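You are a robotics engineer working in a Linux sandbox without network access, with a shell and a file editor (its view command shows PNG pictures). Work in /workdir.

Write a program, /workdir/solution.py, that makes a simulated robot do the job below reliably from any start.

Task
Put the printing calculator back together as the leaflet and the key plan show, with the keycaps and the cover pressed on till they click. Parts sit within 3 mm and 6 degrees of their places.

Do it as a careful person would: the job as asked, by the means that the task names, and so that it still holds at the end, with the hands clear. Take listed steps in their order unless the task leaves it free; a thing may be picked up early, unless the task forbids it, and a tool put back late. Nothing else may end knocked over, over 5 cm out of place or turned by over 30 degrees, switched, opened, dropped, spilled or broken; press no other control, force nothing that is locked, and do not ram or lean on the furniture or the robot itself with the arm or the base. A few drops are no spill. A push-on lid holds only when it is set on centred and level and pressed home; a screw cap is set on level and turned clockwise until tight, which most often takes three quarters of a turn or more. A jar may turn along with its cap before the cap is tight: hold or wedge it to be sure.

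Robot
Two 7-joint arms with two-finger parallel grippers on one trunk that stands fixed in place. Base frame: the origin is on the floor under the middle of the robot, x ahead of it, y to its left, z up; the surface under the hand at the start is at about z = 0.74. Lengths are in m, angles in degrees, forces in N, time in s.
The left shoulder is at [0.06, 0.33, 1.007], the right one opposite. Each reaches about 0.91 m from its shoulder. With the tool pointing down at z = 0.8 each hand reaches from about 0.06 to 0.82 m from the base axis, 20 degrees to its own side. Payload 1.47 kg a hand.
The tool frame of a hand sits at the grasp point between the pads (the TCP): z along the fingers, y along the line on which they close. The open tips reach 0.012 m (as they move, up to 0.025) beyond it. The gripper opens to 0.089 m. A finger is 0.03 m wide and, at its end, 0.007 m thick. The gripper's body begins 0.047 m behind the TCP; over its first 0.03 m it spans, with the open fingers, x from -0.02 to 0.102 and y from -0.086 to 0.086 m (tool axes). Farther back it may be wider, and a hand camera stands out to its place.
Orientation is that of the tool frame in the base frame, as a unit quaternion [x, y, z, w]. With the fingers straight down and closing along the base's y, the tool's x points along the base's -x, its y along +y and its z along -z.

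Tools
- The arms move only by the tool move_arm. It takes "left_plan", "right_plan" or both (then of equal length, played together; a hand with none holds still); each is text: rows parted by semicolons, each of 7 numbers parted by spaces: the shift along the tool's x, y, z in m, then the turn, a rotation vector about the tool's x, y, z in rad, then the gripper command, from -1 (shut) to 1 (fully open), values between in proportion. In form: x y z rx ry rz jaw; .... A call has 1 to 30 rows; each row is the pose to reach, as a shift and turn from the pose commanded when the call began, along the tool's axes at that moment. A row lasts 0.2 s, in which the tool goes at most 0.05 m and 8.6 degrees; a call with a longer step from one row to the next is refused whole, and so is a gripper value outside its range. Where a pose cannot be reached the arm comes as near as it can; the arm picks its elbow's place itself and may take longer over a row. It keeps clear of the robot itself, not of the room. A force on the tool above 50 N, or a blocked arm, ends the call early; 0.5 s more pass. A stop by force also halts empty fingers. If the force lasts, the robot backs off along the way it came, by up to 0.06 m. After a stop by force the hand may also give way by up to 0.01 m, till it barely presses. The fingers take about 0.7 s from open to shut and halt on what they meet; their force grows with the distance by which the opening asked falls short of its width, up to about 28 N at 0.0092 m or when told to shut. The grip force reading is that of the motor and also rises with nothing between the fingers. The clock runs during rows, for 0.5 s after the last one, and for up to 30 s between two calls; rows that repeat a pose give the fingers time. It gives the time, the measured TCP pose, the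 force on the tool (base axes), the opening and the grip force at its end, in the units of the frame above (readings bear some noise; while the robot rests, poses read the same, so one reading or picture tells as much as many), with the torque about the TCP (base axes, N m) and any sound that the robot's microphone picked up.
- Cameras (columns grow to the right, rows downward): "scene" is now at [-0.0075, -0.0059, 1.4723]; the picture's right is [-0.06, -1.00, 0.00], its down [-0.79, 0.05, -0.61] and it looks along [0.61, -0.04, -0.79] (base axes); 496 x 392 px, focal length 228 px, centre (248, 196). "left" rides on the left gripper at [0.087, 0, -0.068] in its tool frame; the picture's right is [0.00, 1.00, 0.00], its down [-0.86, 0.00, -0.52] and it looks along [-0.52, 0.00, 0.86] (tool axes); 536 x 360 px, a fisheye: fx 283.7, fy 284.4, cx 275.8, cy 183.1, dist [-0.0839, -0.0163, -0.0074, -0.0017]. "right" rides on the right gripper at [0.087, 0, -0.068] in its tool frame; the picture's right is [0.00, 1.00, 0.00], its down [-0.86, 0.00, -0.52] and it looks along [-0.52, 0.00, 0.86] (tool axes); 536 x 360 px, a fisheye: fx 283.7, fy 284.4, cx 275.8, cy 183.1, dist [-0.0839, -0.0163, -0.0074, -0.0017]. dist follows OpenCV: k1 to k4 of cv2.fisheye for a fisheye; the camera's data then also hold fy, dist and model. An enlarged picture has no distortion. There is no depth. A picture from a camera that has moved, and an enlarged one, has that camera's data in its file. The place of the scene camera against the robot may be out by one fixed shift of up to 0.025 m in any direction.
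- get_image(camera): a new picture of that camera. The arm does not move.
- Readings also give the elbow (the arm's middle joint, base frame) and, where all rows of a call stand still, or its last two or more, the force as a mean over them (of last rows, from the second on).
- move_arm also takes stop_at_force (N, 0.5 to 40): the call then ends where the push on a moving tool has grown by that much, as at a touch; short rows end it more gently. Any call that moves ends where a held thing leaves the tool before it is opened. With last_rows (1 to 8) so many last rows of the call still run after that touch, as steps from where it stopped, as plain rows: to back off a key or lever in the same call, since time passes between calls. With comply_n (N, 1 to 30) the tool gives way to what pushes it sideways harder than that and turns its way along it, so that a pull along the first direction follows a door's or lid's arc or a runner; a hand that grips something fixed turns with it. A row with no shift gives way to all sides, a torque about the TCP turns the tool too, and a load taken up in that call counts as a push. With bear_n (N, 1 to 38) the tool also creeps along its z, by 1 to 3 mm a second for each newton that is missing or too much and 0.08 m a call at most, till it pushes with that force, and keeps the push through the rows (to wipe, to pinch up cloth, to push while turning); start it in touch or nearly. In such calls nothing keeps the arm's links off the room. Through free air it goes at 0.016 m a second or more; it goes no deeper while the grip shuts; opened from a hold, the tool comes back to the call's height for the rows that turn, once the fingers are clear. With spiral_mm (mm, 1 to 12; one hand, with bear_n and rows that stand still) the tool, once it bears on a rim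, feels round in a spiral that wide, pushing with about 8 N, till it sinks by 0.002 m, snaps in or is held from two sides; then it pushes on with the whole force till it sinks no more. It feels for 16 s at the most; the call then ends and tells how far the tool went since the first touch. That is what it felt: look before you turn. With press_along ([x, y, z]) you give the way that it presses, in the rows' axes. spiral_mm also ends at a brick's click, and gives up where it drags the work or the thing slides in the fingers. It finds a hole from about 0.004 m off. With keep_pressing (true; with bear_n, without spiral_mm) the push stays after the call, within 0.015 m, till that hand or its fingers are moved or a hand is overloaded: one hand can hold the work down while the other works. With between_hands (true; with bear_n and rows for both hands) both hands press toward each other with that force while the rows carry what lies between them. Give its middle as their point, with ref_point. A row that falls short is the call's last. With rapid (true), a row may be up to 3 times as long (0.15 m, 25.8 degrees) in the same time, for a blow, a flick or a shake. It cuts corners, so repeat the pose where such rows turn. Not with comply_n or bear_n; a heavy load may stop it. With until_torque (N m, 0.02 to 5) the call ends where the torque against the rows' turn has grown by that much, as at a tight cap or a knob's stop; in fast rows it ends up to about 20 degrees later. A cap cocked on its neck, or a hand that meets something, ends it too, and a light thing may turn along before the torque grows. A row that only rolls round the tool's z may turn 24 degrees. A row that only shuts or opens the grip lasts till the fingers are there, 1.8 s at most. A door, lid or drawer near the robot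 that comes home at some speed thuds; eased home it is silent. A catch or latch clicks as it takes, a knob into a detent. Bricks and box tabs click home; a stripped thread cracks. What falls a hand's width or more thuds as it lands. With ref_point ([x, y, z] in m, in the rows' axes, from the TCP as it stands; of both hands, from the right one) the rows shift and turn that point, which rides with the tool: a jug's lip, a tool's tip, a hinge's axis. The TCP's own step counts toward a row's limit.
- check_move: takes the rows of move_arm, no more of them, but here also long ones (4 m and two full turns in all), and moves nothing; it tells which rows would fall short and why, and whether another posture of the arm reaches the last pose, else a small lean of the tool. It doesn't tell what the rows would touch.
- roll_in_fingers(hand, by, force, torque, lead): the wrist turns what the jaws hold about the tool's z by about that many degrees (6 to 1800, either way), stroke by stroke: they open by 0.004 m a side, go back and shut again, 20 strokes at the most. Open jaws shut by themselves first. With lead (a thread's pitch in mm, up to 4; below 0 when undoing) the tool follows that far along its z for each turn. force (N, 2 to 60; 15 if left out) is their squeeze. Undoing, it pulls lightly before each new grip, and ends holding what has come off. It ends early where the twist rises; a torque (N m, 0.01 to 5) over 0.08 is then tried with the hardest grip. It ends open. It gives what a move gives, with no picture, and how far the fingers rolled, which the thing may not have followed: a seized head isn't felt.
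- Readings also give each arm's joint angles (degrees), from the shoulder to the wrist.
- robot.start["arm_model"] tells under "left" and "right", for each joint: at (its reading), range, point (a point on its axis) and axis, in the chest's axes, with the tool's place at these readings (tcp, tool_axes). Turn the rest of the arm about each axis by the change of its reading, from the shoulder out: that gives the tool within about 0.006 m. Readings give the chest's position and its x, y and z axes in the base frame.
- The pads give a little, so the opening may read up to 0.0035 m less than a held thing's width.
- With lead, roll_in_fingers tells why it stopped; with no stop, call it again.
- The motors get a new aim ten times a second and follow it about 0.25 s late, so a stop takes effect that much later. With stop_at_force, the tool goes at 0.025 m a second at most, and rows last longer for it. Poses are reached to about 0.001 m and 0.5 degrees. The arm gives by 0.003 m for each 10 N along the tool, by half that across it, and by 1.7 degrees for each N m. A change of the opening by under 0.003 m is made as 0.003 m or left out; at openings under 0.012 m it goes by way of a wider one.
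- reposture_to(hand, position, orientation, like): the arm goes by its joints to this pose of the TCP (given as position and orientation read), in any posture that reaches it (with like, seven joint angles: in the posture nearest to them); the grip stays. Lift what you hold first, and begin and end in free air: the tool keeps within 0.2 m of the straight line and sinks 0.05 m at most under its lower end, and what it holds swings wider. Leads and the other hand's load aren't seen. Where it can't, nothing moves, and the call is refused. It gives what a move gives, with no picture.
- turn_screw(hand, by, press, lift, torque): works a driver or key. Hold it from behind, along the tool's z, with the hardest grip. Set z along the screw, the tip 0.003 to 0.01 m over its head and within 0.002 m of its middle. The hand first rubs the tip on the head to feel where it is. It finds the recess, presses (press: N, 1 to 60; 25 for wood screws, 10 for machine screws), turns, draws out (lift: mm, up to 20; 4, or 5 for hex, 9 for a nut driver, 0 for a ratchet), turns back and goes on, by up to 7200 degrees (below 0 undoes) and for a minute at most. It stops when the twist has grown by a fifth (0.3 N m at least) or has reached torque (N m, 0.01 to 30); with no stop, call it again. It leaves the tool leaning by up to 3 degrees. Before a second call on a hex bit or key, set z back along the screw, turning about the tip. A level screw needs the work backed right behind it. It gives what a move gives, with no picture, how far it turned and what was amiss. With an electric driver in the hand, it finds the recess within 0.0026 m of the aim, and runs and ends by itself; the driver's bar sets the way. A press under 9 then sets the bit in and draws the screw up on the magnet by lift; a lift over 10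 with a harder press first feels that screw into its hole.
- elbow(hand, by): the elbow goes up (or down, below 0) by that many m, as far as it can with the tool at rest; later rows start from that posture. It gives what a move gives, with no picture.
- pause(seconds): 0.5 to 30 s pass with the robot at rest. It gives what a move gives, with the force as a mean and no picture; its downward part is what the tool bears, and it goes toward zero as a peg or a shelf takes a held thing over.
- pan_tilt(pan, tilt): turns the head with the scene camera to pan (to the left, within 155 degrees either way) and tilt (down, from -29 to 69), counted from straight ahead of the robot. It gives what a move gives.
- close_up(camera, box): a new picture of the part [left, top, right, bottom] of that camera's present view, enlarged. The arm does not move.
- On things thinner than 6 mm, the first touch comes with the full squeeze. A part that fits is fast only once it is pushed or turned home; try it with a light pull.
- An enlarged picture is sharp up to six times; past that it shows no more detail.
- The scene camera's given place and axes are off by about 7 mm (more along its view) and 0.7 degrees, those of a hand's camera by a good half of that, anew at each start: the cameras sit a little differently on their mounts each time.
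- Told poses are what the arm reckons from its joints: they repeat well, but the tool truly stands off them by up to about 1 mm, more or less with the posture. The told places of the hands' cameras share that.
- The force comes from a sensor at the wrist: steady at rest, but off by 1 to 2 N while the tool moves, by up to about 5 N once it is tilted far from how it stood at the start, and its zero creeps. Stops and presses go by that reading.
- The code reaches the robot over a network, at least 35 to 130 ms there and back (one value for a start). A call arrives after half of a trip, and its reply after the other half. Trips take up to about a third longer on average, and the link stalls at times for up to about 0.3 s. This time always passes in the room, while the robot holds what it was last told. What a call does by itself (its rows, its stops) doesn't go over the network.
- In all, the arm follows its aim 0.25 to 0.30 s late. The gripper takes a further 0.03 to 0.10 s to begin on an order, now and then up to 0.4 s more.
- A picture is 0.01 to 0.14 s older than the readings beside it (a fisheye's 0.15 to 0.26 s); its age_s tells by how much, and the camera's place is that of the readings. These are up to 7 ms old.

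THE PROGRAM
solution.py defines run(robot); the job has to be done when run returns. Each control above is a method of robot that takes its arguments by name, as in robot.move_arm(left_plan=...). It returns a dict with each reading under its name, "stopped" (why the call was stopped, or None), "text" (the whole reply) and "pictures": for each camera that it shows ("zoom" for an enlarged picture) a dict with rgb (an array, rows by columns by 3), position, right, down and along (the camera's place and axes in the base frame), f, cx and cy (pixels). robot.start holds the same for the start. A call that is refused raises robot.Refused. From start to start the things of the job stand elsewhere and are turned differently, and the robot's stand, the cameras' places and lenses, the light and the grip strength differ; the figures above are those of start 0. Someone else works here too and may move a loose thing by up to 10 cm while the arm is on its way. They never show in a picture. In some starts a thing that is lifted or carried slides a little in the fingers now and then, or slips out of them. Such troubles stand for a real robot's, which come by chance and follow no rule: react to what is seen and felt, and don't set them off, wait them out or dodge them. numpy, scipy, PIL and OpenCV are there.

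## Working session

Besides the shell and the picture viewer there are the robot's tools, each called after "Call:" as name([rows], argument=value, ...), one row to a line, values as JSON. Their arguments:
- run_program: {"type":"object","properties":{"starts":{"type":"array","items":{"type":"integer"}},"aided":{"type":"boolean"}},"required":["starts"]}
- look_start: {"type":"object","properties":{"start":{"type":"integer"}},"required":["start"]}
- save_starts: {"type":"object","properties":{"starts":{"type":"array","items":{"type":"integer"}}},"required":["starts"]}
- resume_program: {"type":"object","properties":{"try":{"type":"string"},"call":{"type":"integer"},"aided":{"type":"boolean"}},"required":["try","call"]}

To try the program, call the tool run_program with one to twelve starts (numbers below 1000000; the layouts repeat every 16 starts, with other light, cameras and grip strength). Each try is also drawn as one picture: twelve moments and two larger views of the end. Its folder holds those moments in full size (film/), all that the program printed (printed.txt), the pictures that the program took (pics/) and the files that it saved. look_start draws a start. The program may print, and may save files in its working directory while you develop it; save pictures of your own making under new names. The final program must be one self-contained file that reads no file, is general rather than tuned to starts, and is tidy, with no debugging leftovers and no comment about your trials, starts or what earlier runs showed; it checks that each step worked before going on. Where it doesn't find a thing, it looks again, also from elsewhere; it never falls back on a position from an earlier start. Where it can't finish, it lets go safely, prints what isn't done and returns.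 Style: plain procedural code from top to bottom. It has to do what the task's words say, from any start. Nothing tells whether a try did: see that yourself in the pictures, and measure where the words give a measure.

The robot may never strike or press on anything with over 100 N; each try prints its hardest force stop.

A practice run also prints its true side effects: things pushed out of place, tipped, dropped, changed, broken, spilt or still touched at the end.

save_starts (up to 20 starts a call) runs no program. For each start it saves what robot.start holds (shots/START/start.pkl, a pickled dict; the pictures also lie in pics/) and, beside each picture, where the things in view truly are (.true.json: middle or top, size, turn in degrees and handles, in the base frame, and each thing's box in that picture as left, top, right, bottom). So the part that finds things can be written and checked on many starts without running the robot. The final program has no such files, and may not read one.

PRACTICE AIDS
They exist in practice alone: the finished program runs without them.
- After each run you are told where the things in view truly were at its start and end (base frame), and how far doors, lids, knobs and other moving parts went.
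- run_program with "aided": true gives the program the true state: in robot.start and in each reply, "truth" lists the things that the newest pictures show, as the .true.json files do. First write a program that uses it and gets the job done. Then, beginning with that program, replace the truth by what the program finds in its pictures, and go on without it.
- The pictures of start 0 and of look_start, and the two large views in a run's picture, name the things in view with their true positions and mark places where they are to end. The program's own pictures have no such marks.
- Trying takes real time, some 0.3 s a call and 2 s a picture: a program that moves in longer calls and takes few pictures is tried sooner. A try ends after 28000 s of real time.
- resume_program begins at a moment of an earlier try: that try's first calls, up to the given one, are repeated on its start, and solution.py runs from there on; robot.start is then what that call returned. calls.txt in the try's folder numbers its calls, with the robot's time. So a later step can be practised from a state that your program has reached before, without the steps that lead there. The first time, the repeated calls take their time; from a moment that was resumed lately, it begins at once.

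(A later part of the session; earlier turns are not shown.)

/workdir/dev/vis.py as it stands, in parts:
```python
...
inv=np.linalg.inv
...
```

```bash
cd /workdir && cat tmp/tr.py tmp/m.py tmp/v1.py tmp/v4.py dev/e4.py dev/e5.py; python tmp/tr.py | head -80
```

```text
import json,glob,pickle
for i in range(16):
    T={}
    for c in ['scene','left','right']:
        for t in json.load(open(f'shots/{i}/pics/000_{c}.true.json'))['things']:
            T[(t['name'],tuple(t['centre']))]=t
    s=pickle.load(open(f'shots/{i}/start.pkl','rb'))
    print('---',i, s['left_position'],s['right_position'],s['chest position'], s['pictures']['scene']['f'], s['pictures']['left']['f'])
    keys=[]
    for k,t in sorted(T.items()):
        if t['name']=='number keycap': keys.append((t['centre'][0],t['centre'][1],t['tilt']) if t['tilt'] else (t['centre'][0],t['centre'][1]))
        else: print(' ',t['name'],t['centre'],t['size'],t['yaw'],t['tilt'],t['foot_top_z'], {a:b for a,b in t.items() if a not in ('name','centre','size','yaw','tilt','foot_top_z','box')})
    print('  keys',len(keys),keys)
import sys,cv2,numpy as np
# usage: m.py out cols scale files...
out=sys.argv[1]; cols=int(sys.argv[2]); sc=float(sys.argv[3])
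ims=[cv2.imread(f) for f in sys.argv[4:]]
H=max(i.shape[0] for i in ims); W=max(i.shape[1] for i in ims)
rows=(len(ims)+cols-1)//cols
m=np.zeros((int(H*sc)*rows,int(W*sc)*cols,3),np.uint8)
for k,(im,f) in enumerate(zip(ims,sys.argv[4:])):
    im=cv2.resize(im,(int(im.shape[1]*sc),int(im.shape[0]*sc)),interpolation=cv2.INTER_CUBIC if sc>1 else cv2.INTER_AREA)
    cv2.putText(im,f.split('/')[-1][:-4],(3,14),0,0.5,(0,255,255),1)
    r,c=divmod(k,cols); m[r*int(H*sc):r*int(H*sc)+im.shape[0],c*int(W*sc):c*int(W*sc)+im.shape[1]]=im
cv2.imwrite(out,m)
import pickle,numpy as np,cv2
from scipy.spatial.transform import Rotation as Rot
exec(open('dev/vis.py').read())
np.set_printoptions(precision=2,suppress=True,linewidth=150)
MM=1e-3
mount7=twist(np.r_[np.array([4.6,1.5,-2.2])*MM,np.radians([0.07,-0.46,0.585])])
Rz=lambda a:Rot.from_euler('z',a,degrees=True).as_matrix()
CALC7=frame(np.array([0.515,-0.059,0.74])+Rz(-94.55)@[-0.0009,-0.0001,0],Rz(-94.55))
BR=(1,1,1);DK=(-1,-1,-1)
STEMS=[(x,y) for y in(-22.4,-49.4,-76.4,-103.4) for x in(-58,-31,-4)]
def chamfer_box(x,y):
    return np.array([[x+i*a,y+j*b,z] for a,b,z in((2,2,43),(3,2,42),(2,3,42),(3,2,33),(2,3,33)) for i in(-1,1) for j in(-1,1)])*MM
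CALC=[(rect(-75.05,76.08,-117.3,-8.16,30.2)*MM,DK,1),(rect(-69.1,69.1,6.07,53.92,30.3)*MM,DK,1),(rect(29.3,36.1,-48,-44.8,46.1)*MM,BR,1)]+[(chamfer_box(x,y),BR,0.5) for x,y in STEMS]
def draw(view,T,info,sc=1):
    im=cv2.resize(view['rgb'][...,::-1],None,fx=sc,fy=sc,interpolation=cv2.INTER_CUBIC)
    if info:
        P,uv,r,H=info
        for a,b,e in zip(pixels(view,P,T),uv,r):
            cv2.circle(im,tuple((a*sc*16-8).astype(int)),10,(0,255,0) if abs(e)<1.2 else (0,0,255),-1,16,4)
    return im
def show(T): x=untwist(T); return np.r_[x[:3]*1000,np.degrees(x[3:])]
if __name__=='__main__':
    L=dict(pickle.load(open('runs/007_start7/log.pkl','rb')))
    v=view_of(L['hov_wide']['pictures']['zoom'],mount7)
    T,q,info=fit_pose(v,CALC7,CALC,[0.005]*3+[0.02]*3); print('calc',show(inv(CALC7)@T),q); ims=[draw(v,T,info,1.5)]
    r=L['hover']; tool=frame(r['right_position'],Rot.from_quat(r['right_orientation']).as_matrix())
    for rad in (1.5,2,2.5):
      for hh in (14,14.5):
        CAP=[(rounded_box(np.array([18,18,hh])*MM,rad*MM,(0,0,hh/2*MM)),None,1),(rect(-4.1,4.1,-6.5,-5.3,hh+0.1)*MM,(0,-1,-1),1)]
        v2=view_of(L['hov']['pictures']['zoom'],mount7)
        K0=frame(tool[:3,3]+[0,0,-0.0323],Rz(86))
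        K,q,info=fit_pose(v2,K0,CAP,[0.005]*3+[0.1]*3); print(rad,hh,'cap in K0',show(inv(K0)@K),'in calc',show(inv(T)@K)[:3],q,np.median(abs(info[2])))
    ims.append(draw(v2,K,info,1.5))
    cv2.imwrite('tmp/a.png',np.hstack(ims))
import sys; sys.path.insert(0,'tmp')
from v1 import *
from scipy.optimize import least_squares
obs=[]
for run,tags in (('006_start7',('calc_all','calc_part')),('004_start7',('z',))):
  last=None
  for t,r in pickle.load(open(f'runs/{run}/log.pkl','rb')):
    if 'right_joint angles' in r: q=r['right_joint angles']
    if t in tags:
        v=view_of(r['pictures']['zoom'],mount7)
        if t=='calc_all' or (t=='z' and last!=q):
            last=q
            T,s,info=fit_pose(v,CALC7,CALC,[0.005]*3+[0.02]*3,reaches=(0.004,0.003,0.0015,0.0008,0.0005)); obs.append((v['told'],inv(v['T'])@T,s,q)); print(show(inv(CALC7)@T),round(s),np.sqrt(np.diag(inv(info[3])))*1000,q)
L=dict(pickle.load(open('runs/007_start7/log.pkl','rb')))
v=view_of(L['hov_wide']['pictures']['zoom'],mount7);T,s,info=fit_pose(v,CALC7,CALC,[0.005]*3+[0.02]*3); obs.append((v['told'],inv(v['T'])@T,s,0))
def res(x):
    return np.array([untwist(inv(CALC7@twist(x[6:]))@A@twist(x[:6])@B)/[.0005,.0005,.0005,.003,.003,.003] for A,B,s,q in obs if s>150]).ravel()
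s=least_squares(res,np.zeros(12),x_scale=1e-3,loss='soft_l1'); print(show(twist(s.x[:6])),show(CALC7@twist(s.x[6:]))); print(res(s.x).reshape(-1,6)*[.5,.5,.5,.17,.17,.17])
def run(robot):
    h='right'; S['jaw'][h]=-1
    note(robot.pause(seconds=0.5))
    C=CALC7; K=None
    def see():
        nonlocal C,K
        v=view_of(note(robot.close_up(camera=h,box=[118,45,418,345]),'w')['pictures']['zoom'],mount7)
        C,q,_=fit_pose(v,C,CALC,[0.003]*3+[0.01]*3,reaches=(0.004,0.003,0.0015,0.0008,0.0005),prior=CALC7)
        v=view_of(note(robot.close_up(camera=h,box=[225,187,315,277]),'n')['pictures']['zoom'],mount7)
        K0=tool(h)@frame([0,0,0.0323],np.diag([-1,1,-1])@Rz(90))
        K,q2,_=fit_pose(v,K0,CAP,[0.001,0.003,0.002,0.05,0.005,0.01])
        P('calc',show(inv(CALC7)@C),round(q),'cap',show(inv(K0)@K),round(q2),'rel',show(inv(C@frame([-0.031,-0.0494,0.043],Rz(180)))@K))
    see()
    for z in (0.051,0.051,0.046,0.046):
        goal=C@frame([-0.031,-0.0494,z],Rz(180))@inv(K)@tool(h)
        for it in range(3):
            rel(robot,h,inv(tool(h))@goal); P('  err',show(inv(goal)@tool(h)))
        see()
    z0=tool(h)[2,3]-0.003
    for i in range(22):
        r=rel(robot,h,tz(0.0007),hold=2)
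        P(round((tool(h)[2,3]-z0)*1000+43,1),r['right_contact_force'],r['stopped'],[l for l in r['text'].split('\n') if 'sound' in l or 'click' in l or 'heard' in l], show(inv(goal)@tool(h))[:2])
        if abs(r['right_contact_force'][2])>25: break
    see(); P(r['text'])
    dump()
def run(robot):
    h='right'; S['jaw'][h]=-1
    note(robot.pause(seconds=0.5))
    def tell(r,tag=''):
        P(tag,round(tool(h)[2,3]*1000,1),r['right_contact_force'],r['right_finger_gap'],r['stopped'],[l for l in r['text'].split('\n') if not l.startswith(('left','right','chest','head','time'))],[k for k in r if not k.startswith(('left','right','chest','head','time'))])
    def shot():
        note(robot.close_up(camera=h,box=[215,150,335,270]),'n')
    tell(S['r'],'begin'); shot()
    tell(rel(robot,h,tz(0),hold=3,jaw=jaw_of(0.026)),'open'); shot()
    tell(rel(robot,h,tz(-0.016),hold=1),'up')
    tell(rel(robot,h,tz(0),hold=3,jaw=-1),'shut'); shot()
    tell(rel(robot,h,tz(0.025),n=12,hold=0,stop_at_force=3),'touch')
    for i in range(10):
        r=rel(robot,h,tz(0.0012),hold=2); tell(r)
        if abs(r['right_contact_force'][2])>36: break
    tell(rel(robot,h,tz(-0.03),hold=1),'up'); shot()
    dump()
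--- 0 [0.5393, 0.3122, 1.0062] [0.3713, -0.1224, 1.0971] [-0.0, 0.0001, 1.0071] 228.0 283.7
  ink cartridge [0.618, -0.264, 0.751] [0.026, 0.03, 0.022] 113.0 0 [0.74, 0.762] {}
  platen roller [0.523, -0.156, 0.751] [0.082, 0.016, 0.016] 69.0 13 [0.738, 0.765] {}
  printing calculator [0.545, 0.0, 0.765] [0.17, 0.244, 0.051] -90.0 0 [0.74, 0.791] {}
  tally roll [0.467, -0.415, 0.764] [0.057, 0.048, 0.048] 0.0 0 [0.74, 0.788] {}
  keys 12 [(0.385, 0.076), (0.408, 0.169), (0.43, 0.252), (0.438, 0.211), (0.457, 0.298), (0.518, 0.298), (0.535, 0.245), (0.551, 0.42), (0.57, 0.197), (0.595, 0.123), (0.646, 0.147), (0.713, 0.088)]
--- 1 [0.4467, 0.1206, 0.9988] [0.4031, -0.2265, 1.0304] [0.0001, -0.0, 1.0069] 220.8 283.7
  ink cartridge [0.724, -0.261, 0.751] [0.026, 0.03, 0.022] -169.0 0 [0.74, 0.762] {}
  platen roller [0.46, -0.278, 0.748] [0.082, 0.016, 0.016] 48.0 0 [0.74, 0.756] {}
  printing calculator [0.594, -0.117, 0.765] [0.17, 0.244, 0.051] -92.0 0 [0.74, 0.791] {}
  tally roll [0.504, -0.488, 0.764] [0.057, 0.048, 0.048] 156.0 0 [0.74, 0.788] {}
  keys 12 [(0.431, -0.079), (0.513, 0.071), (0.552, 0.164), (0.567, 0.074), (0.57, 0.119), (0.583, 0.228), (0.621, 0.276), (0.648, 0.033), (0.654, 0.326), (0.682, 0.174), (0.684, 0.109), (0.704, 0.012)]
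--- 2 [0.3874, 0.253, 1.0988] [0.3792, -0.0982, 1.0707] [0.0002, 0.0001, 1.0069] 220.5 283.7
  ink cartridge [0.775, 0.093, 0.751] [0.026, 0.03, 0.022] -179.0 0 [0.74, 0.762] {}
  platen roller [0.732, -0.197, 0.748] [0.082, 0.016, 0.016] -49.0 0 [0.74, 0.756] {}
  printing calculator [0.602, -0.012, 0.765] [0.17, 0.244, 0.051] -90.0 0 [0.74, 0.791] {}
  tally roll [0.633, -0.356, 0.766] [0.057, 0.048, 0.048] -28.0 5 [0.739, 0.793] {}
  keys 12 [(0.469, 0.299), (0.542, 0.154), (0.543, 0.196), (0.594, 0.216), (0.608, 0.263), (0.626, 0.112), (0.65, 0.347), (0.68, 0.202), (0.696, 0.122), (0.697, 0.275), (0.806, 0.193), (0.808, 0.148)]
--- 3 [0.3906, 0.2489, 1.0671] [0.4546, -0.0868, 1.0524] [-0.0, 0.0001, 1.0069] 196.3 283.7
  ink cartridge [0.76, 0.196, 0.751] [0.026, 0.03, 0.022] -12.0 0 [0.74, 0.762] {}
  platen roller [0.5, -0.265, 0.748] [0.082, 0.016, 0.016] -170.0 0 [0.74, 0.756] {}
  printing calculator [0.647, 0.063, 0.765] [0.17, 0.244, 0.051] -95.0 0 [0.74, 0.791] {}
  tally roll [0.498, -0.13, 0.764] [0.057, 0.048, 0.048] -1.0 0 [0.74, 0.788] {}
  keys 12 [(0.488, 0.114), (0.503, 0.419), (0.519, -0.059), (0.526, 0.3), (0.55, 0.217), (0.583, 0.266), (0.592, 0.217), (0.653, 0.317), (0.658, 0.392), (0.663, 0.212), (0.739, 0.339), (0.808, 0.132)]
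--- 4 [0.4364, 0.155, 1.0611] [0.3684, -0.1328, 1.0773] [-0.0, -0.0, 1.0071] 237.9 283.7
  ink cartridge [0.569, -0.207, 0.751] [0.026, 0.03, 0.022] -154.0 0 [0.74, 0.762] {}
  platen roller [0.843, -0.266, 0.748] [0.082, 0.016, 0.016] -59.0 0 [0.74, 0.756] {}
  printing calculator [0.697, -0.073, 0.765] [0.17, 0.244, 0.051] -89.0 0 [0.74, 0.791] {}
  tally roll [0.535, -0.294, 0.764] [0.057, 0.048, 0.048] -19.0 0 [0.74, 0.788] {}
  keys 12 [(0.527, -0.007), (0.533, 0.047), (0.61, 0.164), (0.617, 0.108), (0.624, 0.22), (0.671, 0.146), (0.678, 0.351), (0.687, 0.082), (0.706, 0.302), (0.768, 0.295), (0.773, 0.072), (0.866, 0.111)]
--- 5 [0.4418, 0.1375, 0.9926] [0.4239, -0.2737, 1.0213] [-0.0002, 0.0002, 1.0069] 227.3 283.7
  ink cartridge [0.504, -0.501, 0.751] [0.026, 0.03, 0.022] -139.0 0 [0.74, 0.762] {}
  platen roller [0.398, -0.011, 0.748] [0.082, 0.016, 0.016] 83.0 0 [0.74, 0.756] {}
  printing calculator [0.585, -0.103, 0.765] [0.17, 0.244, 0.051] -92.0 0 [0.74, 0.791] {}
  tally roll [0.591, -0.25, 0.764] [0.057, 0.048, 0.048] -27.0 0 [0.74, 0.788] {}
  keys 12 [(0.374, 0.082), (0.398, 0.339), (0.412, -0.096), (0.416, 0.146), (0.456, 0.24), (0.486, 0.048), (0.53, 0.111), (0.533, 0.244), (0.537, 0.032), (0.659, 0.114), (0.672, 0.185), (0.672, 0.281)]
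--- 6 [0.4125, 0.2104, 1.0463] [0.4403, -0.1428, 1.0061] [0.0, 0.0003, 1.0069] 233.3 283.7
  ink cartridge [0.803, -0.21, 0.751] [0.026, 0.03, 0.022] -71.0 0 [0.74, 0.762] {}
  platen roller [0.75, -0.319, 0.748] [0.082, 0.016, 0.016] -136.0 0 [0.74, 0.756] {}
  printing calculator [0.807, -0.027, 0.765] [0.17, 0.244, 0.051] 179.0 0 [0.74, 0.791] {}
  tally roll [0.544, -0.225, 0.764] [0.057, 0.048, 0.048] 20.0 0 [0.74, 0.788] {}
  keys 12 [(0.523, 0.299), (0.56, 0.211), (0.582, 0.01), (0.589, 0.056), (0.611, 0.233), (0.636, -0.121), (0.648, 0.143), (0.661, 0.19), (0.662, 0.083), (0.665, -0.173), (0.677, -0.007), (0.773, 0.276)]
--- 7 [0.4135, 0.2077, 1.0896] [0.4066, -0.2197, 1.0316] [0.0001, 0.0001, 1.007] 255.8 283.7
  ink cartridge [0.592, -0.205, 0.751] [0.026, 0.03, 0.022] 81.0 0 [0.74, 0.762] {}
  platen roller [0.696, -0.147, 0.748] [0.082, 0.016, 0.016] -122.0 0 [0.74, 0.756] {}
  printing calculator [0.515, -0.059, 0.765] [0.17, 0.244, 0.051] -94.0 0 [0.74, 0.791] {}
  tally roll [0.712, -0.306, 0.764] [0.057, 0.048, 0.048] 167.0 0 [0.74, 0.788] {}
  keys 12 [(0.356, -0.064), (0.419, 0.113), (0.458, 0.287), (0.463, 0.064), (0.507, 0.066), (0.529, 0.183), (0.557, 0.071), (0.566, 0.234), (0.575, 0.179), (0.619, 0.321), (0.625, 0.212), (0.705, -0.024)]
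--- 8 [0.4177, 0.1988, 1.0324] [0.4708, -0.1359, 1.008] [-0.0, -0.0001, 1.0068] 219.8 283.7
  ink cartridge [0.403, -0.341, 0.751] [0.026, 0.03, 0.022] -148.0 0 [0.74, 0.762] {}
  platen roller [0.503, -0.423, 0.75] [0.082, 0.016, 0.016] 105.0 4 [0.739, 0.761] {}
  printing calculator [0.556, -0.075, 0.765] [0.17, 0.244, 0.051] -92.0 0 [0.74, 0.791] {}
  tally roll [0.445, -0.234, 0.766] [0.057, 0.048, 0.048] 163.0 4 [0.74, 0.792] {}
  keys 12 [(0.378, -0.042), (0.385, 0.025), (0.41, 0.298), (0.479, 0.22), (0.522, 0.281), (0.529, 0.081), (0.564, 0.161), (0.58, 0.282), (0.589, 0.389), (0.611, 0.138), (0.618, 0.25), (0.653, 0.071)]
--- 9 [0.3964, 0.2386, 1.0712] [0.3881, -0.0537, 1.0777] [-0.0, -0.0001, 1.007] 202.1 283.7
  ink cartridge [0.527, -0.305, 0.751] [0.026, 0.03, 0.022] 119.0 0 [0.74, 0.762] {}
  platen roller [0.324, -0.079, 0.748] [0.082, 0.016, 0.016] -92.0 0 [0.74, 0.756] {}
  printing calculator [0.484, -0.017, 0.765] [0.17, 0.244, 0.051] -82.0 0 [0.74, 0.791] {}
  tally roll [0.674, -0.121, 0.764] [0.057, 0.048, 0.048] -102.0 0 [0.74, 0.788] {}
  keys 12 [(0.324, 0.071), (0.335, 0.117), (0.392, 0.13), (0.394, 0.171), (0.427, 0.326), (0.454, 0.232), (0.503, 0.215), (0.507, 0.175), (0.517, 0.396), (0.567, 0.226), (0.651, 0.291), (0.654, 0.158)]
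--- 10 [0.4398, 0.1448, 1.0196] [0.4189, -0.2715, 1.0988] [-0.0, -0.0, 1.0069] 256.3 283.7
  ink cartridge [0.522, -0.513, 0.751] [0.026, 0.03, 0.022] 124.0 0 [0.74, 0.762] {}
  platen roller [0.343, -0.376, 0.748] [0.082, 0.016, 0.016] -32.0 0 [0.74, 0.756] {}
  printing calculator [0.53, -0.151, 0.765] [0.17, 0.244, 0.051] 89.0 0 [0.74, 0.791] {}
  tally roll [0.447, -0.455, 0.767] [0.057, 0.048, 0.048] -103.0 8 [0.739, 0.795] {}
  keys 12 [(0.346, -0.155), (0.414, 0.021), (0.423, -0.023), (0.442, 0.202), (0.46, 0.273), (0.495, 0.102), (0.507, 0.164), (0.532, 0.009), (0.547, 0.071), (0.651, 0.001), (0.652, 0.168), (0.68, 0.097)]
--- 11 [0.4734, 0.2471, 1.0192] [0.4353, -0.1563, 1.0439] [0.0001, 0.0002, 1.0071] 233.9 283.7
  ink cartridge [0.761, -0.196, 0.751] [0.026, 0.03, 0.022] 87.0 0 [0.74, 0.762] {}
  platen roller [0.405, -0.366, 0.748] [0.082, 0.016, 0.016] -62.0 126 [0.737, 0.759] {}
  printer cover [0.774, -0.326, 0.754] [0.15, 0.056, 0.029] 93.0 0 [0.74, 0.769] {}
  printing calculator [0.595, -0.05, 0.765] [0.17, 0.244, 0.051] -90.0 0 [0.74, 0.791] {}
  tally roll [0.474, -0.182, 0.764] [0.057, 0.048, 0.048] -5.0 0 [0.74, 0.788] {}
  keys 11 [(0.428, -0.007), (0.431, -0.058), (0.448, 0.148), (0.471, 0.091), (0.485, 0.249), (0.535, 0.16), (0.559, 0.305), (0.598, 0.257), (0.613, 0.072), (0.662, 0.296), (0.666, 0.193)]
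--- 12 [0.4225, 0.1888, 1.0293] [0.5743, -0.2988, 1.0097] [-0.0002, -0.0, 1.007] 251.2 283.7
  ink cartridge [0.675, -0.261, 0.751] [0.026, 0.03, 0.022] -43.0 0 [0.74, 0.762] {}
  platen roller [0.772, -0.051, 0.748] [0.082, 0.016, 0.016] -92.0 0 [0.74, 0.756] {}
  printing calculator [0.593, -0.074, 0.765] [0.17, 0.244, 0.051] -91.0 0 [0.74, 0.791] {}
  tally roll [0.755, -0.237, 0.764] [0.057, 0.048, 0.048] 131.0 0 [0.74, 0.788] {}
  keys 12 [(0.423, 0.288), (0.439, 0.125), (0.448, 0.078), (0.508, 0.067), (0.532, 0.128), (0.593, 0.062), (0.599, 0.23), (0.612, 0.156), (0.656, 0.216), (0.688, 0.044), (0.712, 0.228), (0.724, 0.091)]
--- 13 [0.4425, 0.136, 1.0287] [0.4191, -0.1962, 1.0678] [-0.0, -0.0001, 1.007] 217.1 283.7
```

View /workdir/tmp/scenes0.png

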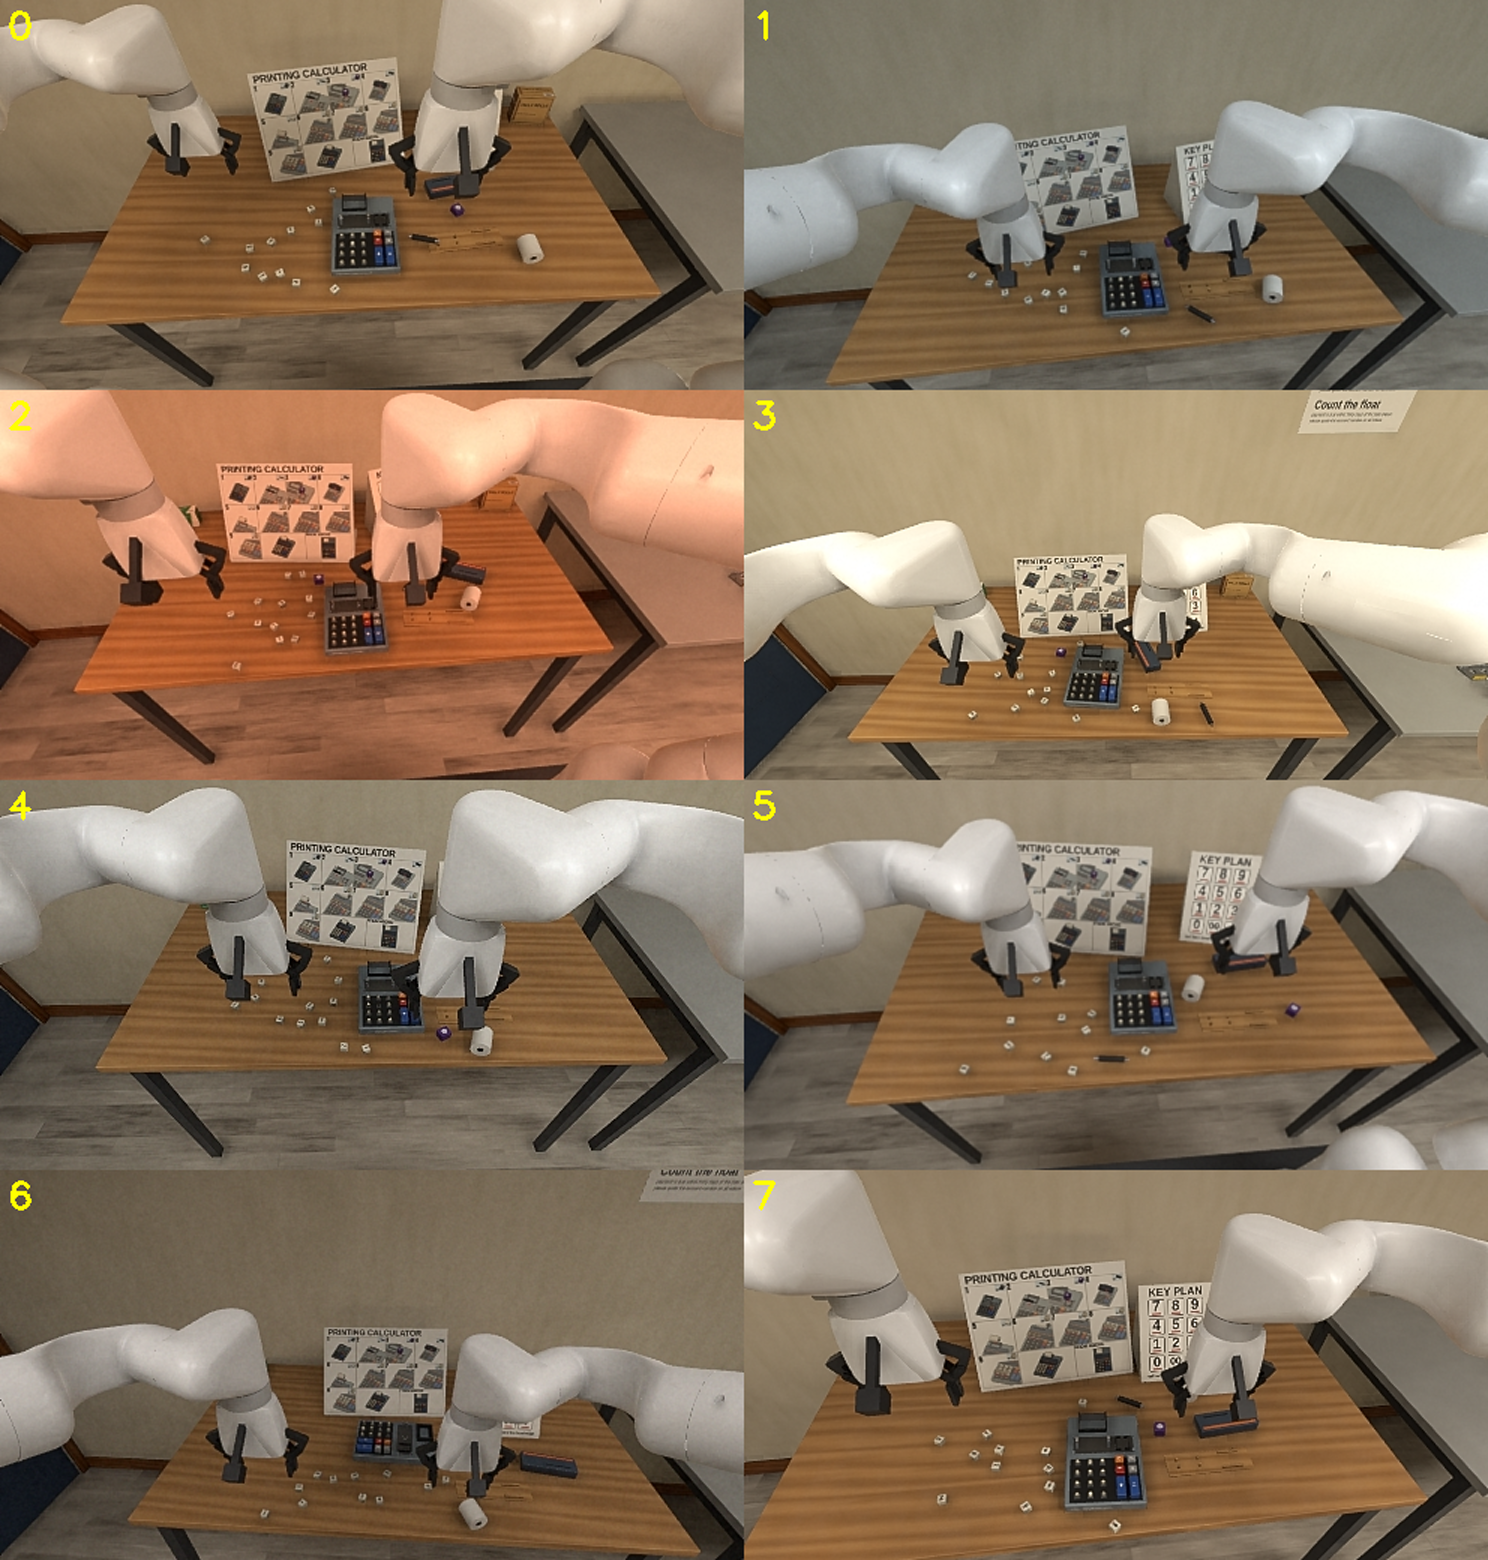

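View /workdir/tmp/scenes1.png

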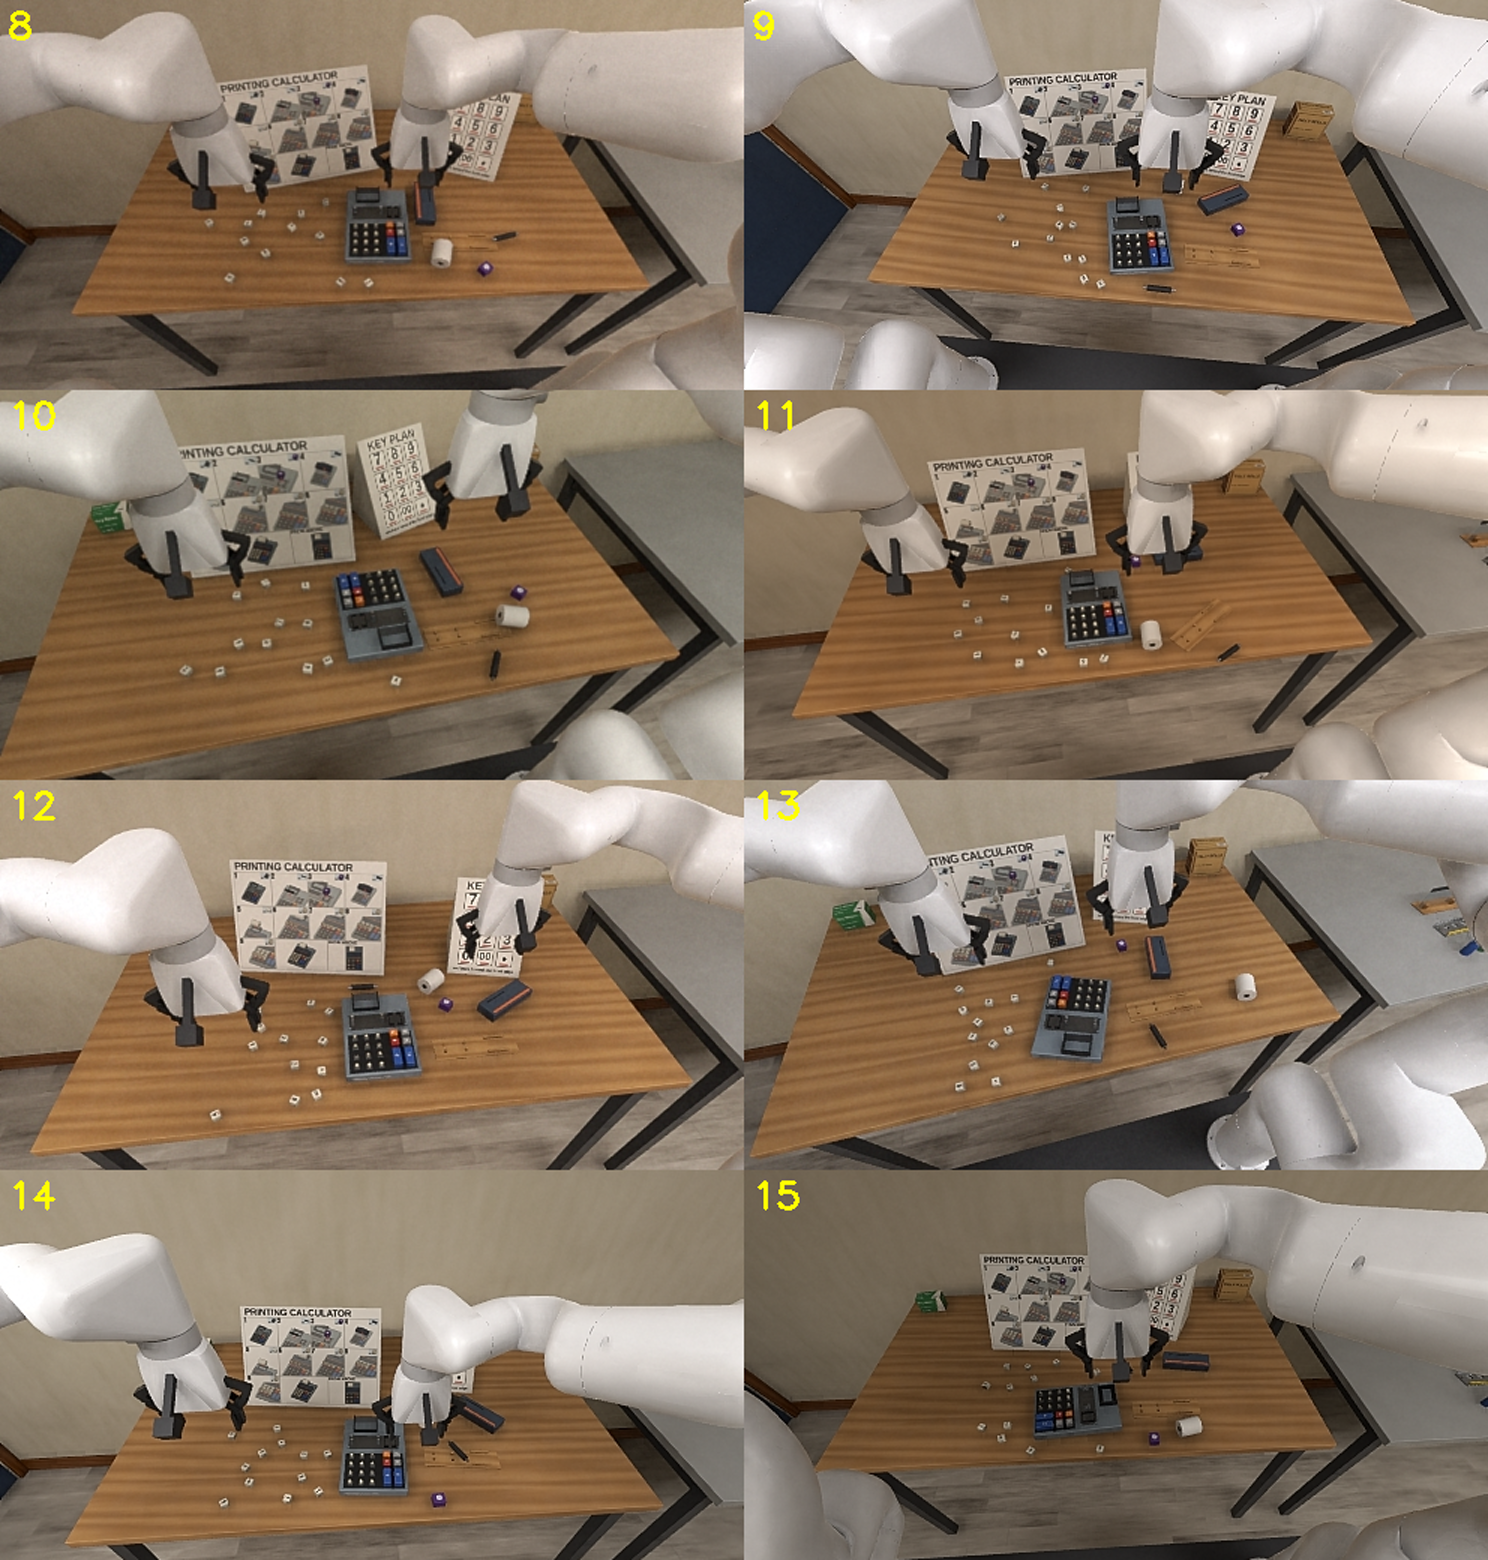

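```bash
cd /workdir && python tmp/tr.py | tail -19; python - <<'E'
import pickle,json
s=pickle.load(open('shots/6/start.pkl','rb'))
print(s.keys())
print(json.dumps(s['arm_model']))
print(s['text'][:1500])
print(open('shots/6/pics/000_scene.true.json').read()[:1500])
E
ls runs/009_start7 runs/009_start7/*/ | head -40; cat runs/009_start7/printed.txt | head -30
```

```text
  keys 12 [(0.423, 0.288), (0.439, 0.125), (0.448, 0.078), (0.508, 0.067), (0.532, 0.128), (0.593, 0.062), (0.599, 0.23), (0.612, 0.156), (0.656, 0.216), (0.688, 0.044), (0.712, 0.228), (0.724, 0.091)]
--- 13 [0.4425, 0.136, 1.0287] [0.4191, -0.1962, 1.0678] [-0.0, -0.0001, 1.007] 217.1 283.7
  ink cartridge [0.679, -0.246, 0.751] [0.026, 0.03, 0.022] -86.0 0 [0.74, 0.762] {}
  platen roller [0.35, -0.253, 0.748] [0.082, 0.016, 0.016] 10.0 0 [0.74, 0.756] {}
  printing calculator [0.455, -0.059, 0.765] [0.17, 0.244, 0.051] 70.0 0 [0.74, 0.791] {}
  tally roll [0.428, -0.529, 0.764] [0.057, 0.048, 0.048] 160.0 53 [0.731, 0.798] {}
  keys 12 [(0.326, 0.147), (0.334, 0.228), (0.381, 0.198), (0.427, 0.15), (0.459, 0.111), (0.461, 0.198), (0.502, 0.185), (0.55, 0.222), (0.558, 0.087), (0.561, 0.155), (0.626, 0.233), (0.663, -0.027)]
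--- 14 [0.4045, 0.2258, 1.0859] [0.444, -0.1303, 0.9956] [0.0, 0.0, 1.0071] 230.2 283.7
  ink cartridge [0.435, -0.205, 0.751] [0.026, 0.03, 0.022] 2.0 0 [0.74, 0.762] {}
  platen roller [0.58, -0.289, 0.752] [0.082, 0.016, 0.016] -154.0 0 [0.744, 0.76] {}
  printing calculator [0.581, -0.058, 0.765] [0.17, 0.244, 0.051] -94.0 0 [0.74, 0.791] {}
  tally roll [0.712, -0.214, 0.764] [0.057, 0.048, 0.048] 13.0 0 [0.74, 0.788] {}
  keys 12 [(0.461, 0.312), (0.464, 0.161), (0.478, 0.086), (0.518, 0.262), (0.522, 0.131), (0.565, 0.281), (0.596, 0.067), (0.597, 0.131), (0.612, 0.246), (0.642, 0.197), (0.682, 0.343), (0.701, 0.218)]
--- 15 [0.2975, 0.6531, 1.0737] [0.3888, -0.0463, 1.0731] [0.0001, 0.0, 1.0071] 204.3 283.7
  ink cartridge [0.43, -0.149, 0.751] [0.026, 0.03, 0.022] -91.0 0 [0.74, 0.762] {}
  platen roller [0.72, -0.096, 0.748] [0.082, 0.016, 0.016] -156.0 0 [0.74, 0.756] {}
  printing calculator [0.54, 0.064, 0.765] [0.17, 0.244, 0.051] -176.0 0 [0.74, 0.791] {}
  tally roll [0.457, -0.247, 0.764] [0.057, 0.048, 0.048] 102.0 0 [0.74, 0.788] {}
  keys 12 [(0.408, 0.0), (0.413, 0.185), (0.457, 0.271), (0.498, 0.333), (0.5, 0.261), (0.645, 0.277), (0.658, 0.354), (0.678, 0.206), (0.695, 0.003), (0.733, 0.232), (0.74, 0.302), (0.747, 0.138)]
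dict_keys(['stopped', 'text', 'time', 'left_position', 'left_orientation', 'left_contact_force', 'left_torque', 'left_finger_gap', 'left_grasp_force', 'left_joint angles', 'left_elbow', 'right_position', 'right_orientation', 'right_contact_force', 'right_torque', 'right_finger_gap', 'right_grasp_force', 'right_joint angles', 'right_elbow', 'chest position', 'chest axes', 'head pan, tilt', 'pictures', 'arm_model'])
{"left": {"at": [37.85, -21.77, -15.95, 124.52, -6.07, 76.58, -155.71], "range": [[-175.0, 175.0], [-116.0, 118.0], [-175.0, 175.0], [-3.0, 181.0], [-175.0, 175.0], [-95.0, 178.0], [-175.0, 175.0]], "point": [[0.06, 0.33, 0.0], [0.06, 0.33, 0.0], [-0.0258, 0.3967, 0.2721], [0.0201, 0.3793, 0.2908], [0.3431, 0.2417, 0.2862], [0.3431, 0.2417, 0.2862], [0.4123, 0.2104, 0.1891]], "axis": [[0.0, 0.0, -1.0], [0.6136, 0.7896, 0.0], [0.2928, -0.2275, -0.9287], [0.3885, 0.9158, -0.1019], [-0.8858, 0.4016, 0.2325], [0.4132, 0.9106, 0.001], [0.0001, -0.0011, 1.0]], "slides": [false, false, false, false, false, false, false], "tcp": [0.4123, 0.2106, 0.0393], "tool_axes": [[-1.0, 0.002, 0.0001], [0.002, 1.0, 0.0011], [-0.0001, 0.0011, -1.0]]}, "right": {"at": [83.41, -17.04, -51.45, 120.95, -14.11, 70.4, -141.99], "range": [[-175.0, 175.0], [-116.0, 118.0], [-175.0, 175.0], [-3.0, 181.0], [-175.0, 175.0], [-95.0, 178.0], [-175.0, 175.0]], "point": [[0.06, -0.33, 0.0], [0.06, -0.33, 0.0], [0.0501, -0.4153, 0.2801], [0.0945, -0.3889, 0.2897], [0.3802, -0.1895, 0.2458], [0.3802, -0.1895, 0.2458], [0.4401, -0.1427, 0.1488]], "axis": [[0.0, 0.0, 1.0], [-0.9934, 0.1147, 0.0], [-0.0336, -0.2911, 0.9561], [-0.5332, 0.8143, 0.2292], [0.7422, 0.5803, -0.3352], [-0.6161, 0.7877, -0.0006], [0.0006, -0.0002, -1.0]], "slides": [false, false, false, false, false, false, false], "tcp": [0.4402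, -0.1427, -0.001], "tool_axes": [[-1.0, -0.0003, -0.0006], [-0.0003, 1.0, -0.0002], [0.0006, -0.0002, -1.0]]}}
time: 0.0
left_position: [0.4125, 0.2104, 1.0463]
left_orientation: [0.001, 1.0, 0.001, 0.0]
left_contact_force: [0.0, 0.0, 0.0]
left_torque: [0.0, 0.0, 0.0]
left_finger_gap: 0.0888
left_grasp_force: 0.1
left_joint angles: [37.9, -21.8, -15.9, 124.5, -6.1, 76.6, -155.7]
left_elbow: [0.0198, 0.379, 1.298]
right_position: [0.4403, -0.1428, 1.0061]
right_orientation: [0.0, 1.0, 0.0, 0.0]
right_contact_force: [0.0, 0.0, 0.0]
right_torque: [0.0, 0.0, 0.0]
right_finger_gap: 0.0888
right_grasp_force: 0.1
right_joint angles: [83.4, -17.0, -51.5, 121.0, -14.1, 70.4, -142.0]
right_elbow: [0.094, -0.389, 1.297]
chest position: [0.0, 0.0003, 1.0069]
chest axes: [[1.0, -0.0002, 0.0], [0.0002, 1.0, 0.0], [0.0, 0.0, 1.0]]
head pan, tilt: [3.7, 37.2]
{"time_s": 0.0, "things": [{"name": "printing calculator", "centre": [0.807, -0.027, 0.765], "size": [0.17, 0.244, 0.051], "yaw": 179.0, "tilt": 0, "foot_top_z": [0.74, 0.791], "box": [235, 207, 290, 237]}, {"name": "platen roller", "centre": [0.75, -0.319, 0.748], "size": [0.082, 0.016, 0.016], "yaw": -136.0, "tilt": 0, "foot_top_z": [0.74, 0.756]}, {"name": "ink cartridge", "centre": [0.803, -0.21, 0.751], "size": [0.026, 0.03, 0.022], "yaw": -71.0, "tilt": 0, "foot_top_z": [0.74, 0.762]}, {"name": "tally roll", "centre": [0.544, -0.225, 0.764], "size": [0.057, 0.048, 0.048], "yaw": 20.0, "tilt": 0, "foot_top_z": [0.74, 0.788], "box": [306, 259, 325, 280]}, {"name": "number keycap", "centre": [0.648, 0.143, 0.747], "size": [0.018, 0.018, 0.015], "yaw": 106.0, "tilt": 0, "foot_top_z": [0.74, 0.755]}, {"name": "number keycap", "centre": [0.636, -0.121, 0.747], "size": [0.018, 0.018, 0.015], "yaw": 89.0, "tilt": 0, "foot_top_z": [0.74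, 0.755]}, {"name": "number keycap", "centre": [0.611, 0.233, 0.747], "size": [0.018, 0.018, 0.015], "yaw": -1.0, "tilt": 0, "foot_top_z": [0.74, 0.755]}, {"name": "number keycap", "centre": [0.589, 0.056, 0.747], "size": [0.018, 0.018, 0.015], "yaw": -100.0, "tilt": 0, "foot_top_z": [0.74, 0.755]}, {"name": "number keycap", "centre": [0.773, 0.276, 0.747], "size": [0.018, 0.018, 0.015], "yaw": -112.0, "tilt": 0, "foot_top_z": [0.74, 0.755]}, {"name": "number keycap", "centre": [0.523, 0.299, 0.747], "size": [0.018, 0.018, 0.015], "yaw": 82.0, "ti
runs/009_start7:
calls.txt
film
film.png
log.pkl
out.txt
pics
printed.txt
solution.py

runs/009_start7/film/:
00_56s.png
01_62s.png
02_67s.png
03_73s.png
04_79s.png
05_85s.png
06_85s.png
07_92s.png
08_97s.png
09_104s.png
10_110s.png
11_111s.png

runs/009_start7/pics/:
090_zoom.json
090_zoom.png
093_zoom.json
093_zoom.png
096_zoom.json
096_zoom.png
112_zoom.json
112_zoom.png
```

```bash
cd /workdir && mkdir -p src && cat > src/a_geo.py <<'E'
"""Reassembles the printing calculator: platen, cartridge, cover, roll, then the keycaps row by row.

Lengths are in millimetres and angles in degrees; poses are 4 x 4 matrices in the base frame.
"""
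from types import SimpleNamespace

import cv2
import numpy as np
from numpy.linalg import inv, norm
from scipy.optimize import least_squares
from scipy.spatial.transform import Rotation

TABLE = 740.0
HANDS = ("left", "right")


# ---------------------------------------------------------------- poses

def frame(position=(0, 0, 0), rotation=np.eye(3)):
    pose = np.eye(4)
    pose[:3, :3], pose[:3, 3] = rotation, position
    return pose


def shift(x=0.0, y=0.0, z=0.0):
    return frame((x, y, z))


def turn(axis, angle):
    return frame(rotation=Rotation.from_euler(axis, angle, degrees=True).as_matrix())


def twist(six):
    return frame(six[:3], Rotation.from_rotvec(np.radians(six[3:])).as_matrix())


def untwist(pose):
    return np.r_[pose[:3, 3], np.degrees(Rotation.from_matrix(pose[:3, :3]).as_rotvec())]


def apply(pose, points):
    return np.asarray(points, float) @ pose[:3, :3].T + pose[:3, 3]


def blend(a, b, part):
    return a @ twist(untwist(inv(a) @ b) * part)


def apart(a, b):
    """Distance and angle between two poses."""
    six = untwist(inv(a) @ b)
    return norm(six[:3]), norm(six[3:])


def unit(vector):
    return np.asarray(vector, float) / norm(vector)


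def heading(pose):
    return np.degrees(np.arctan2(pose[1, 0], pose[0, 0]))


def on_table(x, y, yaw=0.0):
    return shift(x, y, TABLE) @ turn("z", yaw)


E
python - <<'E'
import pickle,numpy as np
for i in (0,6,15):
    s=pickle.load(open(f'/workdir/shots/{i}/start.pkl','rb'))
    for h in ('left','right'):
        m=s['arm_model'][h]; p=np.array(m['point']); z=np.array(m['tool_axes'])[2]; x=np.array(m['tool_axes'])[0]; tcp=np.array(m['tcp'])
        w=tcp-p[4]; u=w-z*(w@z)
        print(h,m['at'],'upper',np.linalg.norm(p[3]-p[0]).round(4),'fore',np.linalg.norm(p[4]-p[3]).round(4),'along',(w@z).round(4),'off',np.linalg.norm(u).round(4),'spin',np.degrees(np.arctan2(u@np.array(m['tool_axes'])[1],u@x)).round(1))
print({k:(v if k!='rgb' else v.shape) for k,v in s['pictures']['left'].items()})
print({k:(v if k!='rgb' else v.shape) for k,v in s['pictures']['scene'].items()})
E
cat runs/007_start7/out.txt | cut -c1-200 | head -30; cat runs/009_start7/calls.txt | tail -5 | cut -c1-200
```

```text
left [103.49, -39.26, -80.81, 107.33, -39.16, 82.21, -148.43] upper 0.2977 fore 0.3512 along 0.2467 off 0.0761 spin -148.4
right [59.56, -21.48, -20.58, 115.34, -7.45, 84.97, -139.1] upper 0.2976 fore 0.3512 along 0.2467 off 0.076 spin 139.1
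left [37.85, -21.77, -15.95, 124.52, -6.07, 76.58, -155.71] upper 0.2976 fore 0.3511 along 0.2469 off 0.076 spin -155.7
right [83.41, -17.04, -51.45, 120.95, -14.11, 70.4, -141.99] upper 0.2976 fore 0.3512 along 0.2468 off 0.076 spin 142.0
left [-94.85, -19.09, 34.52, 114.95, 10.77, 81.04, 116.47] upper 0.2976 fore 0.3511 along 0.2468 off 0.076 spin 116.5
right [36.99, -8.72, 3.48, 108.96, 0.53, 79.74, -139.64] upper 0.2977 fore 0.3511 along 0.2467 off 0.076 spin 139.7
{'position': array([0.211 , 0.6529, 1.1407]), 'right': array([-6.0e-04,  1.0e+00,  1.4e-03]), 'down': array([ 8.549e-01, -2.000e-04,  5.189e-01]), 'along': array([ 0.5189,  0.0014, -0.8549]), 'f': 283.7, 'cx': 275.8, 'cy': 183.1, 'fy': 284.4, 'dist': array([-0.0839, -0.0163, -0.0074, -0.0017]), 'model': 'fisheye', 'age_s': 0.241, 'rgb': (360, 536, 3)}
{'position': array([-0.0065, -0.005 ,  1.4735]), 'right': array([-0.0525, -0.9986,  0.    ]), 'down': array([-0.7863,  0.0414, -0.6165]), 'along': array([ 0.6157, -0.0324, -0.7873]), 'f': 204.3, 'cx': 248.0, 'cy': 196.0, 'age_s': 0.081, 'rgb': (392, 496, 3)}
l left jump err [-0.4  0.  -0.5] [-0.29 -0.14 -0.24] None [-27. -42.  -0. 147.   0.  75. 113.] [-27.8, -42.5, 0.7, 147.2, 0.8, 75.2, 112.4] t 6.1
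a right jump err [ 0.   0.  -0.5] [-0.08  0.14 -0.02] None [  18.   -6.   -0.  151.    0.   35. -132.] [18.2, -5.7, -0.3, 150.9, -0.1, 35.0, -132.0] t 8.2
open right err mm [-0.4  0.1  0.1] deg [-0.08  0.14 -0.02] None F [0.2, 0.0, 0.3] gap 0.0887 0.0 t 10.0
touch right err mm [-0.1  0.2  7. ] deg [-0.08  0.14 -0.02] stopped in row 12 (right hand): the force on the tool changed by as much as was asked; the commanded pose now lies on the row's line, as far
0.089 [0.3999, -0.2198, 0.752] stopped in row 12 (right hand): the force on the tool changed by as much as was asked; the commanded pose now lies on the row's line, as far along as the tool got
open right err mm [ 0.  -0.4  0. ] deg [-0.03 -0.11  0.09] None F [0.1, 0.1, 0.1] gap 0.056 0.1 t 14.7
touch right err mm [ 0.2 -0.2 16.6] deg [0.   0.   0.09] stopped in row 7 (right hand): the force on the tool changed by as much as was asked; the commanded pose now lies on the row's line, as far alo
0.056 [0.4002, -0.2202, 0.7616] stopped in row 7 (right hand): the force on the tool changed by as much as was asked; the commanded pose now lies on the row's line, as far along as the tool got
open right err mm [ 0.2 -0.1 -0.2] deg [-0.03 -0.11  0.09] None F [0.2, -0.2, 0.0] gap 0.03 0.1 t 18.5
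touch right err mm [ 0.4  0.1 19.9] deg [0.   0.   0.09] stopped in row 6 (right hand): the force on the tool changed by as much as was asked; the commanded pose now lies on the row's line, as far alo
0.03 [0.4004, -0.2199, 0.7649] stopped in row 6 (right hand): the force on the tool changed by as much as was asked; the commanded pose now lies on the row's line, as far along as the tool got
open right err mm [-1.  -0.2 -0.4] deg [0.   0.   0.09] None F [0.4, 0.0, 0.3] gap 0.0181 0.1 t 21.9
touch right err mm [ 0.1 -0.1 20.1] deg [0.   0.   0.09] stopped in row 6 (right hand): the force on the tool changed by as much as was asked; the commanded pose now lies on the row's line, as far alo
0.018 [0.4001, -0.2201, 0.7651] stopped in row 6 (right hand): the force on the tool changed by as much as was asked; the commanded pose now lies on the row's line, as far along as the tool got
open right err mm [-0.9 -0.2 -0.4] deg [-0.03 -0.11 -0.38] None F [0.1, 0.0, 0.2] gap 0.0 22.5 t 25.3
touch right err mm [-0.8  0.  19.1] deg [ 0.08 -0.14 -0.38] stopped in row 6 (right hand): the force on the tool changed by as much as was asked; the commanded pose now lies on the row's line, as far 
0.0 [0.3992, -0.22, 0.7641] stopped in row 6 (right hand): the force on the tool changed by as much as was asked; the commanded pose now lies on the row's line, as far along as the tool got
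 right err mm [-0.1 -0.6 -0.3] deg [-0.06 -0.22 -0.02] None F [0.0, 0.0, 0.0] gap 0.0401 0.0 t 28.4
 right jump err [-0.1 -0.5  0.5] [ 0.    0.   -0.24] None [  44.   24.    0.  103.    0.   53. -108.] [45.1, 24.1, -0.9, 103.1, 0.4, 52.7, -107.8] t 30.9
 right err mm [ 0.2 -0.1  0.2] deg [ 0.    0.   -0.24] None F [0.2, 0.3, 0.3] gap 0.0401 0.1 t 33.0
 right err mm [-0.2  0.   0.3] deg [ 0.    0.   -0.24] None F [0.2, 1.2, 0.3] gap 0.0395 0.2 t 34.2
shut right err mm [-0.2  0.   0.3] deg [ 0.    0.   -0.24] None F [0.0, 0.2, 0.1] gap 0.0181 27.4 t 36.3
time: 36.3
left_position: [0.2998, 0.45, 0.9996]
left_orientation: [0.345, 0.939, -0.001, 0.002]
left_contact_force: [0.2, -0.1, 0.0]
left_mean force: [0.18, 0.08, 0.0]
left_torque: [0.01, 0.03, 0.01]
left_finger_gap: 0.0887
left_grasp_force: 0.1
87 107.3 s move_arm
88 108.5 s move_arm
89 109.8 s move_arm
90 110.8 s move_arm
91 110.9 s close_up
```

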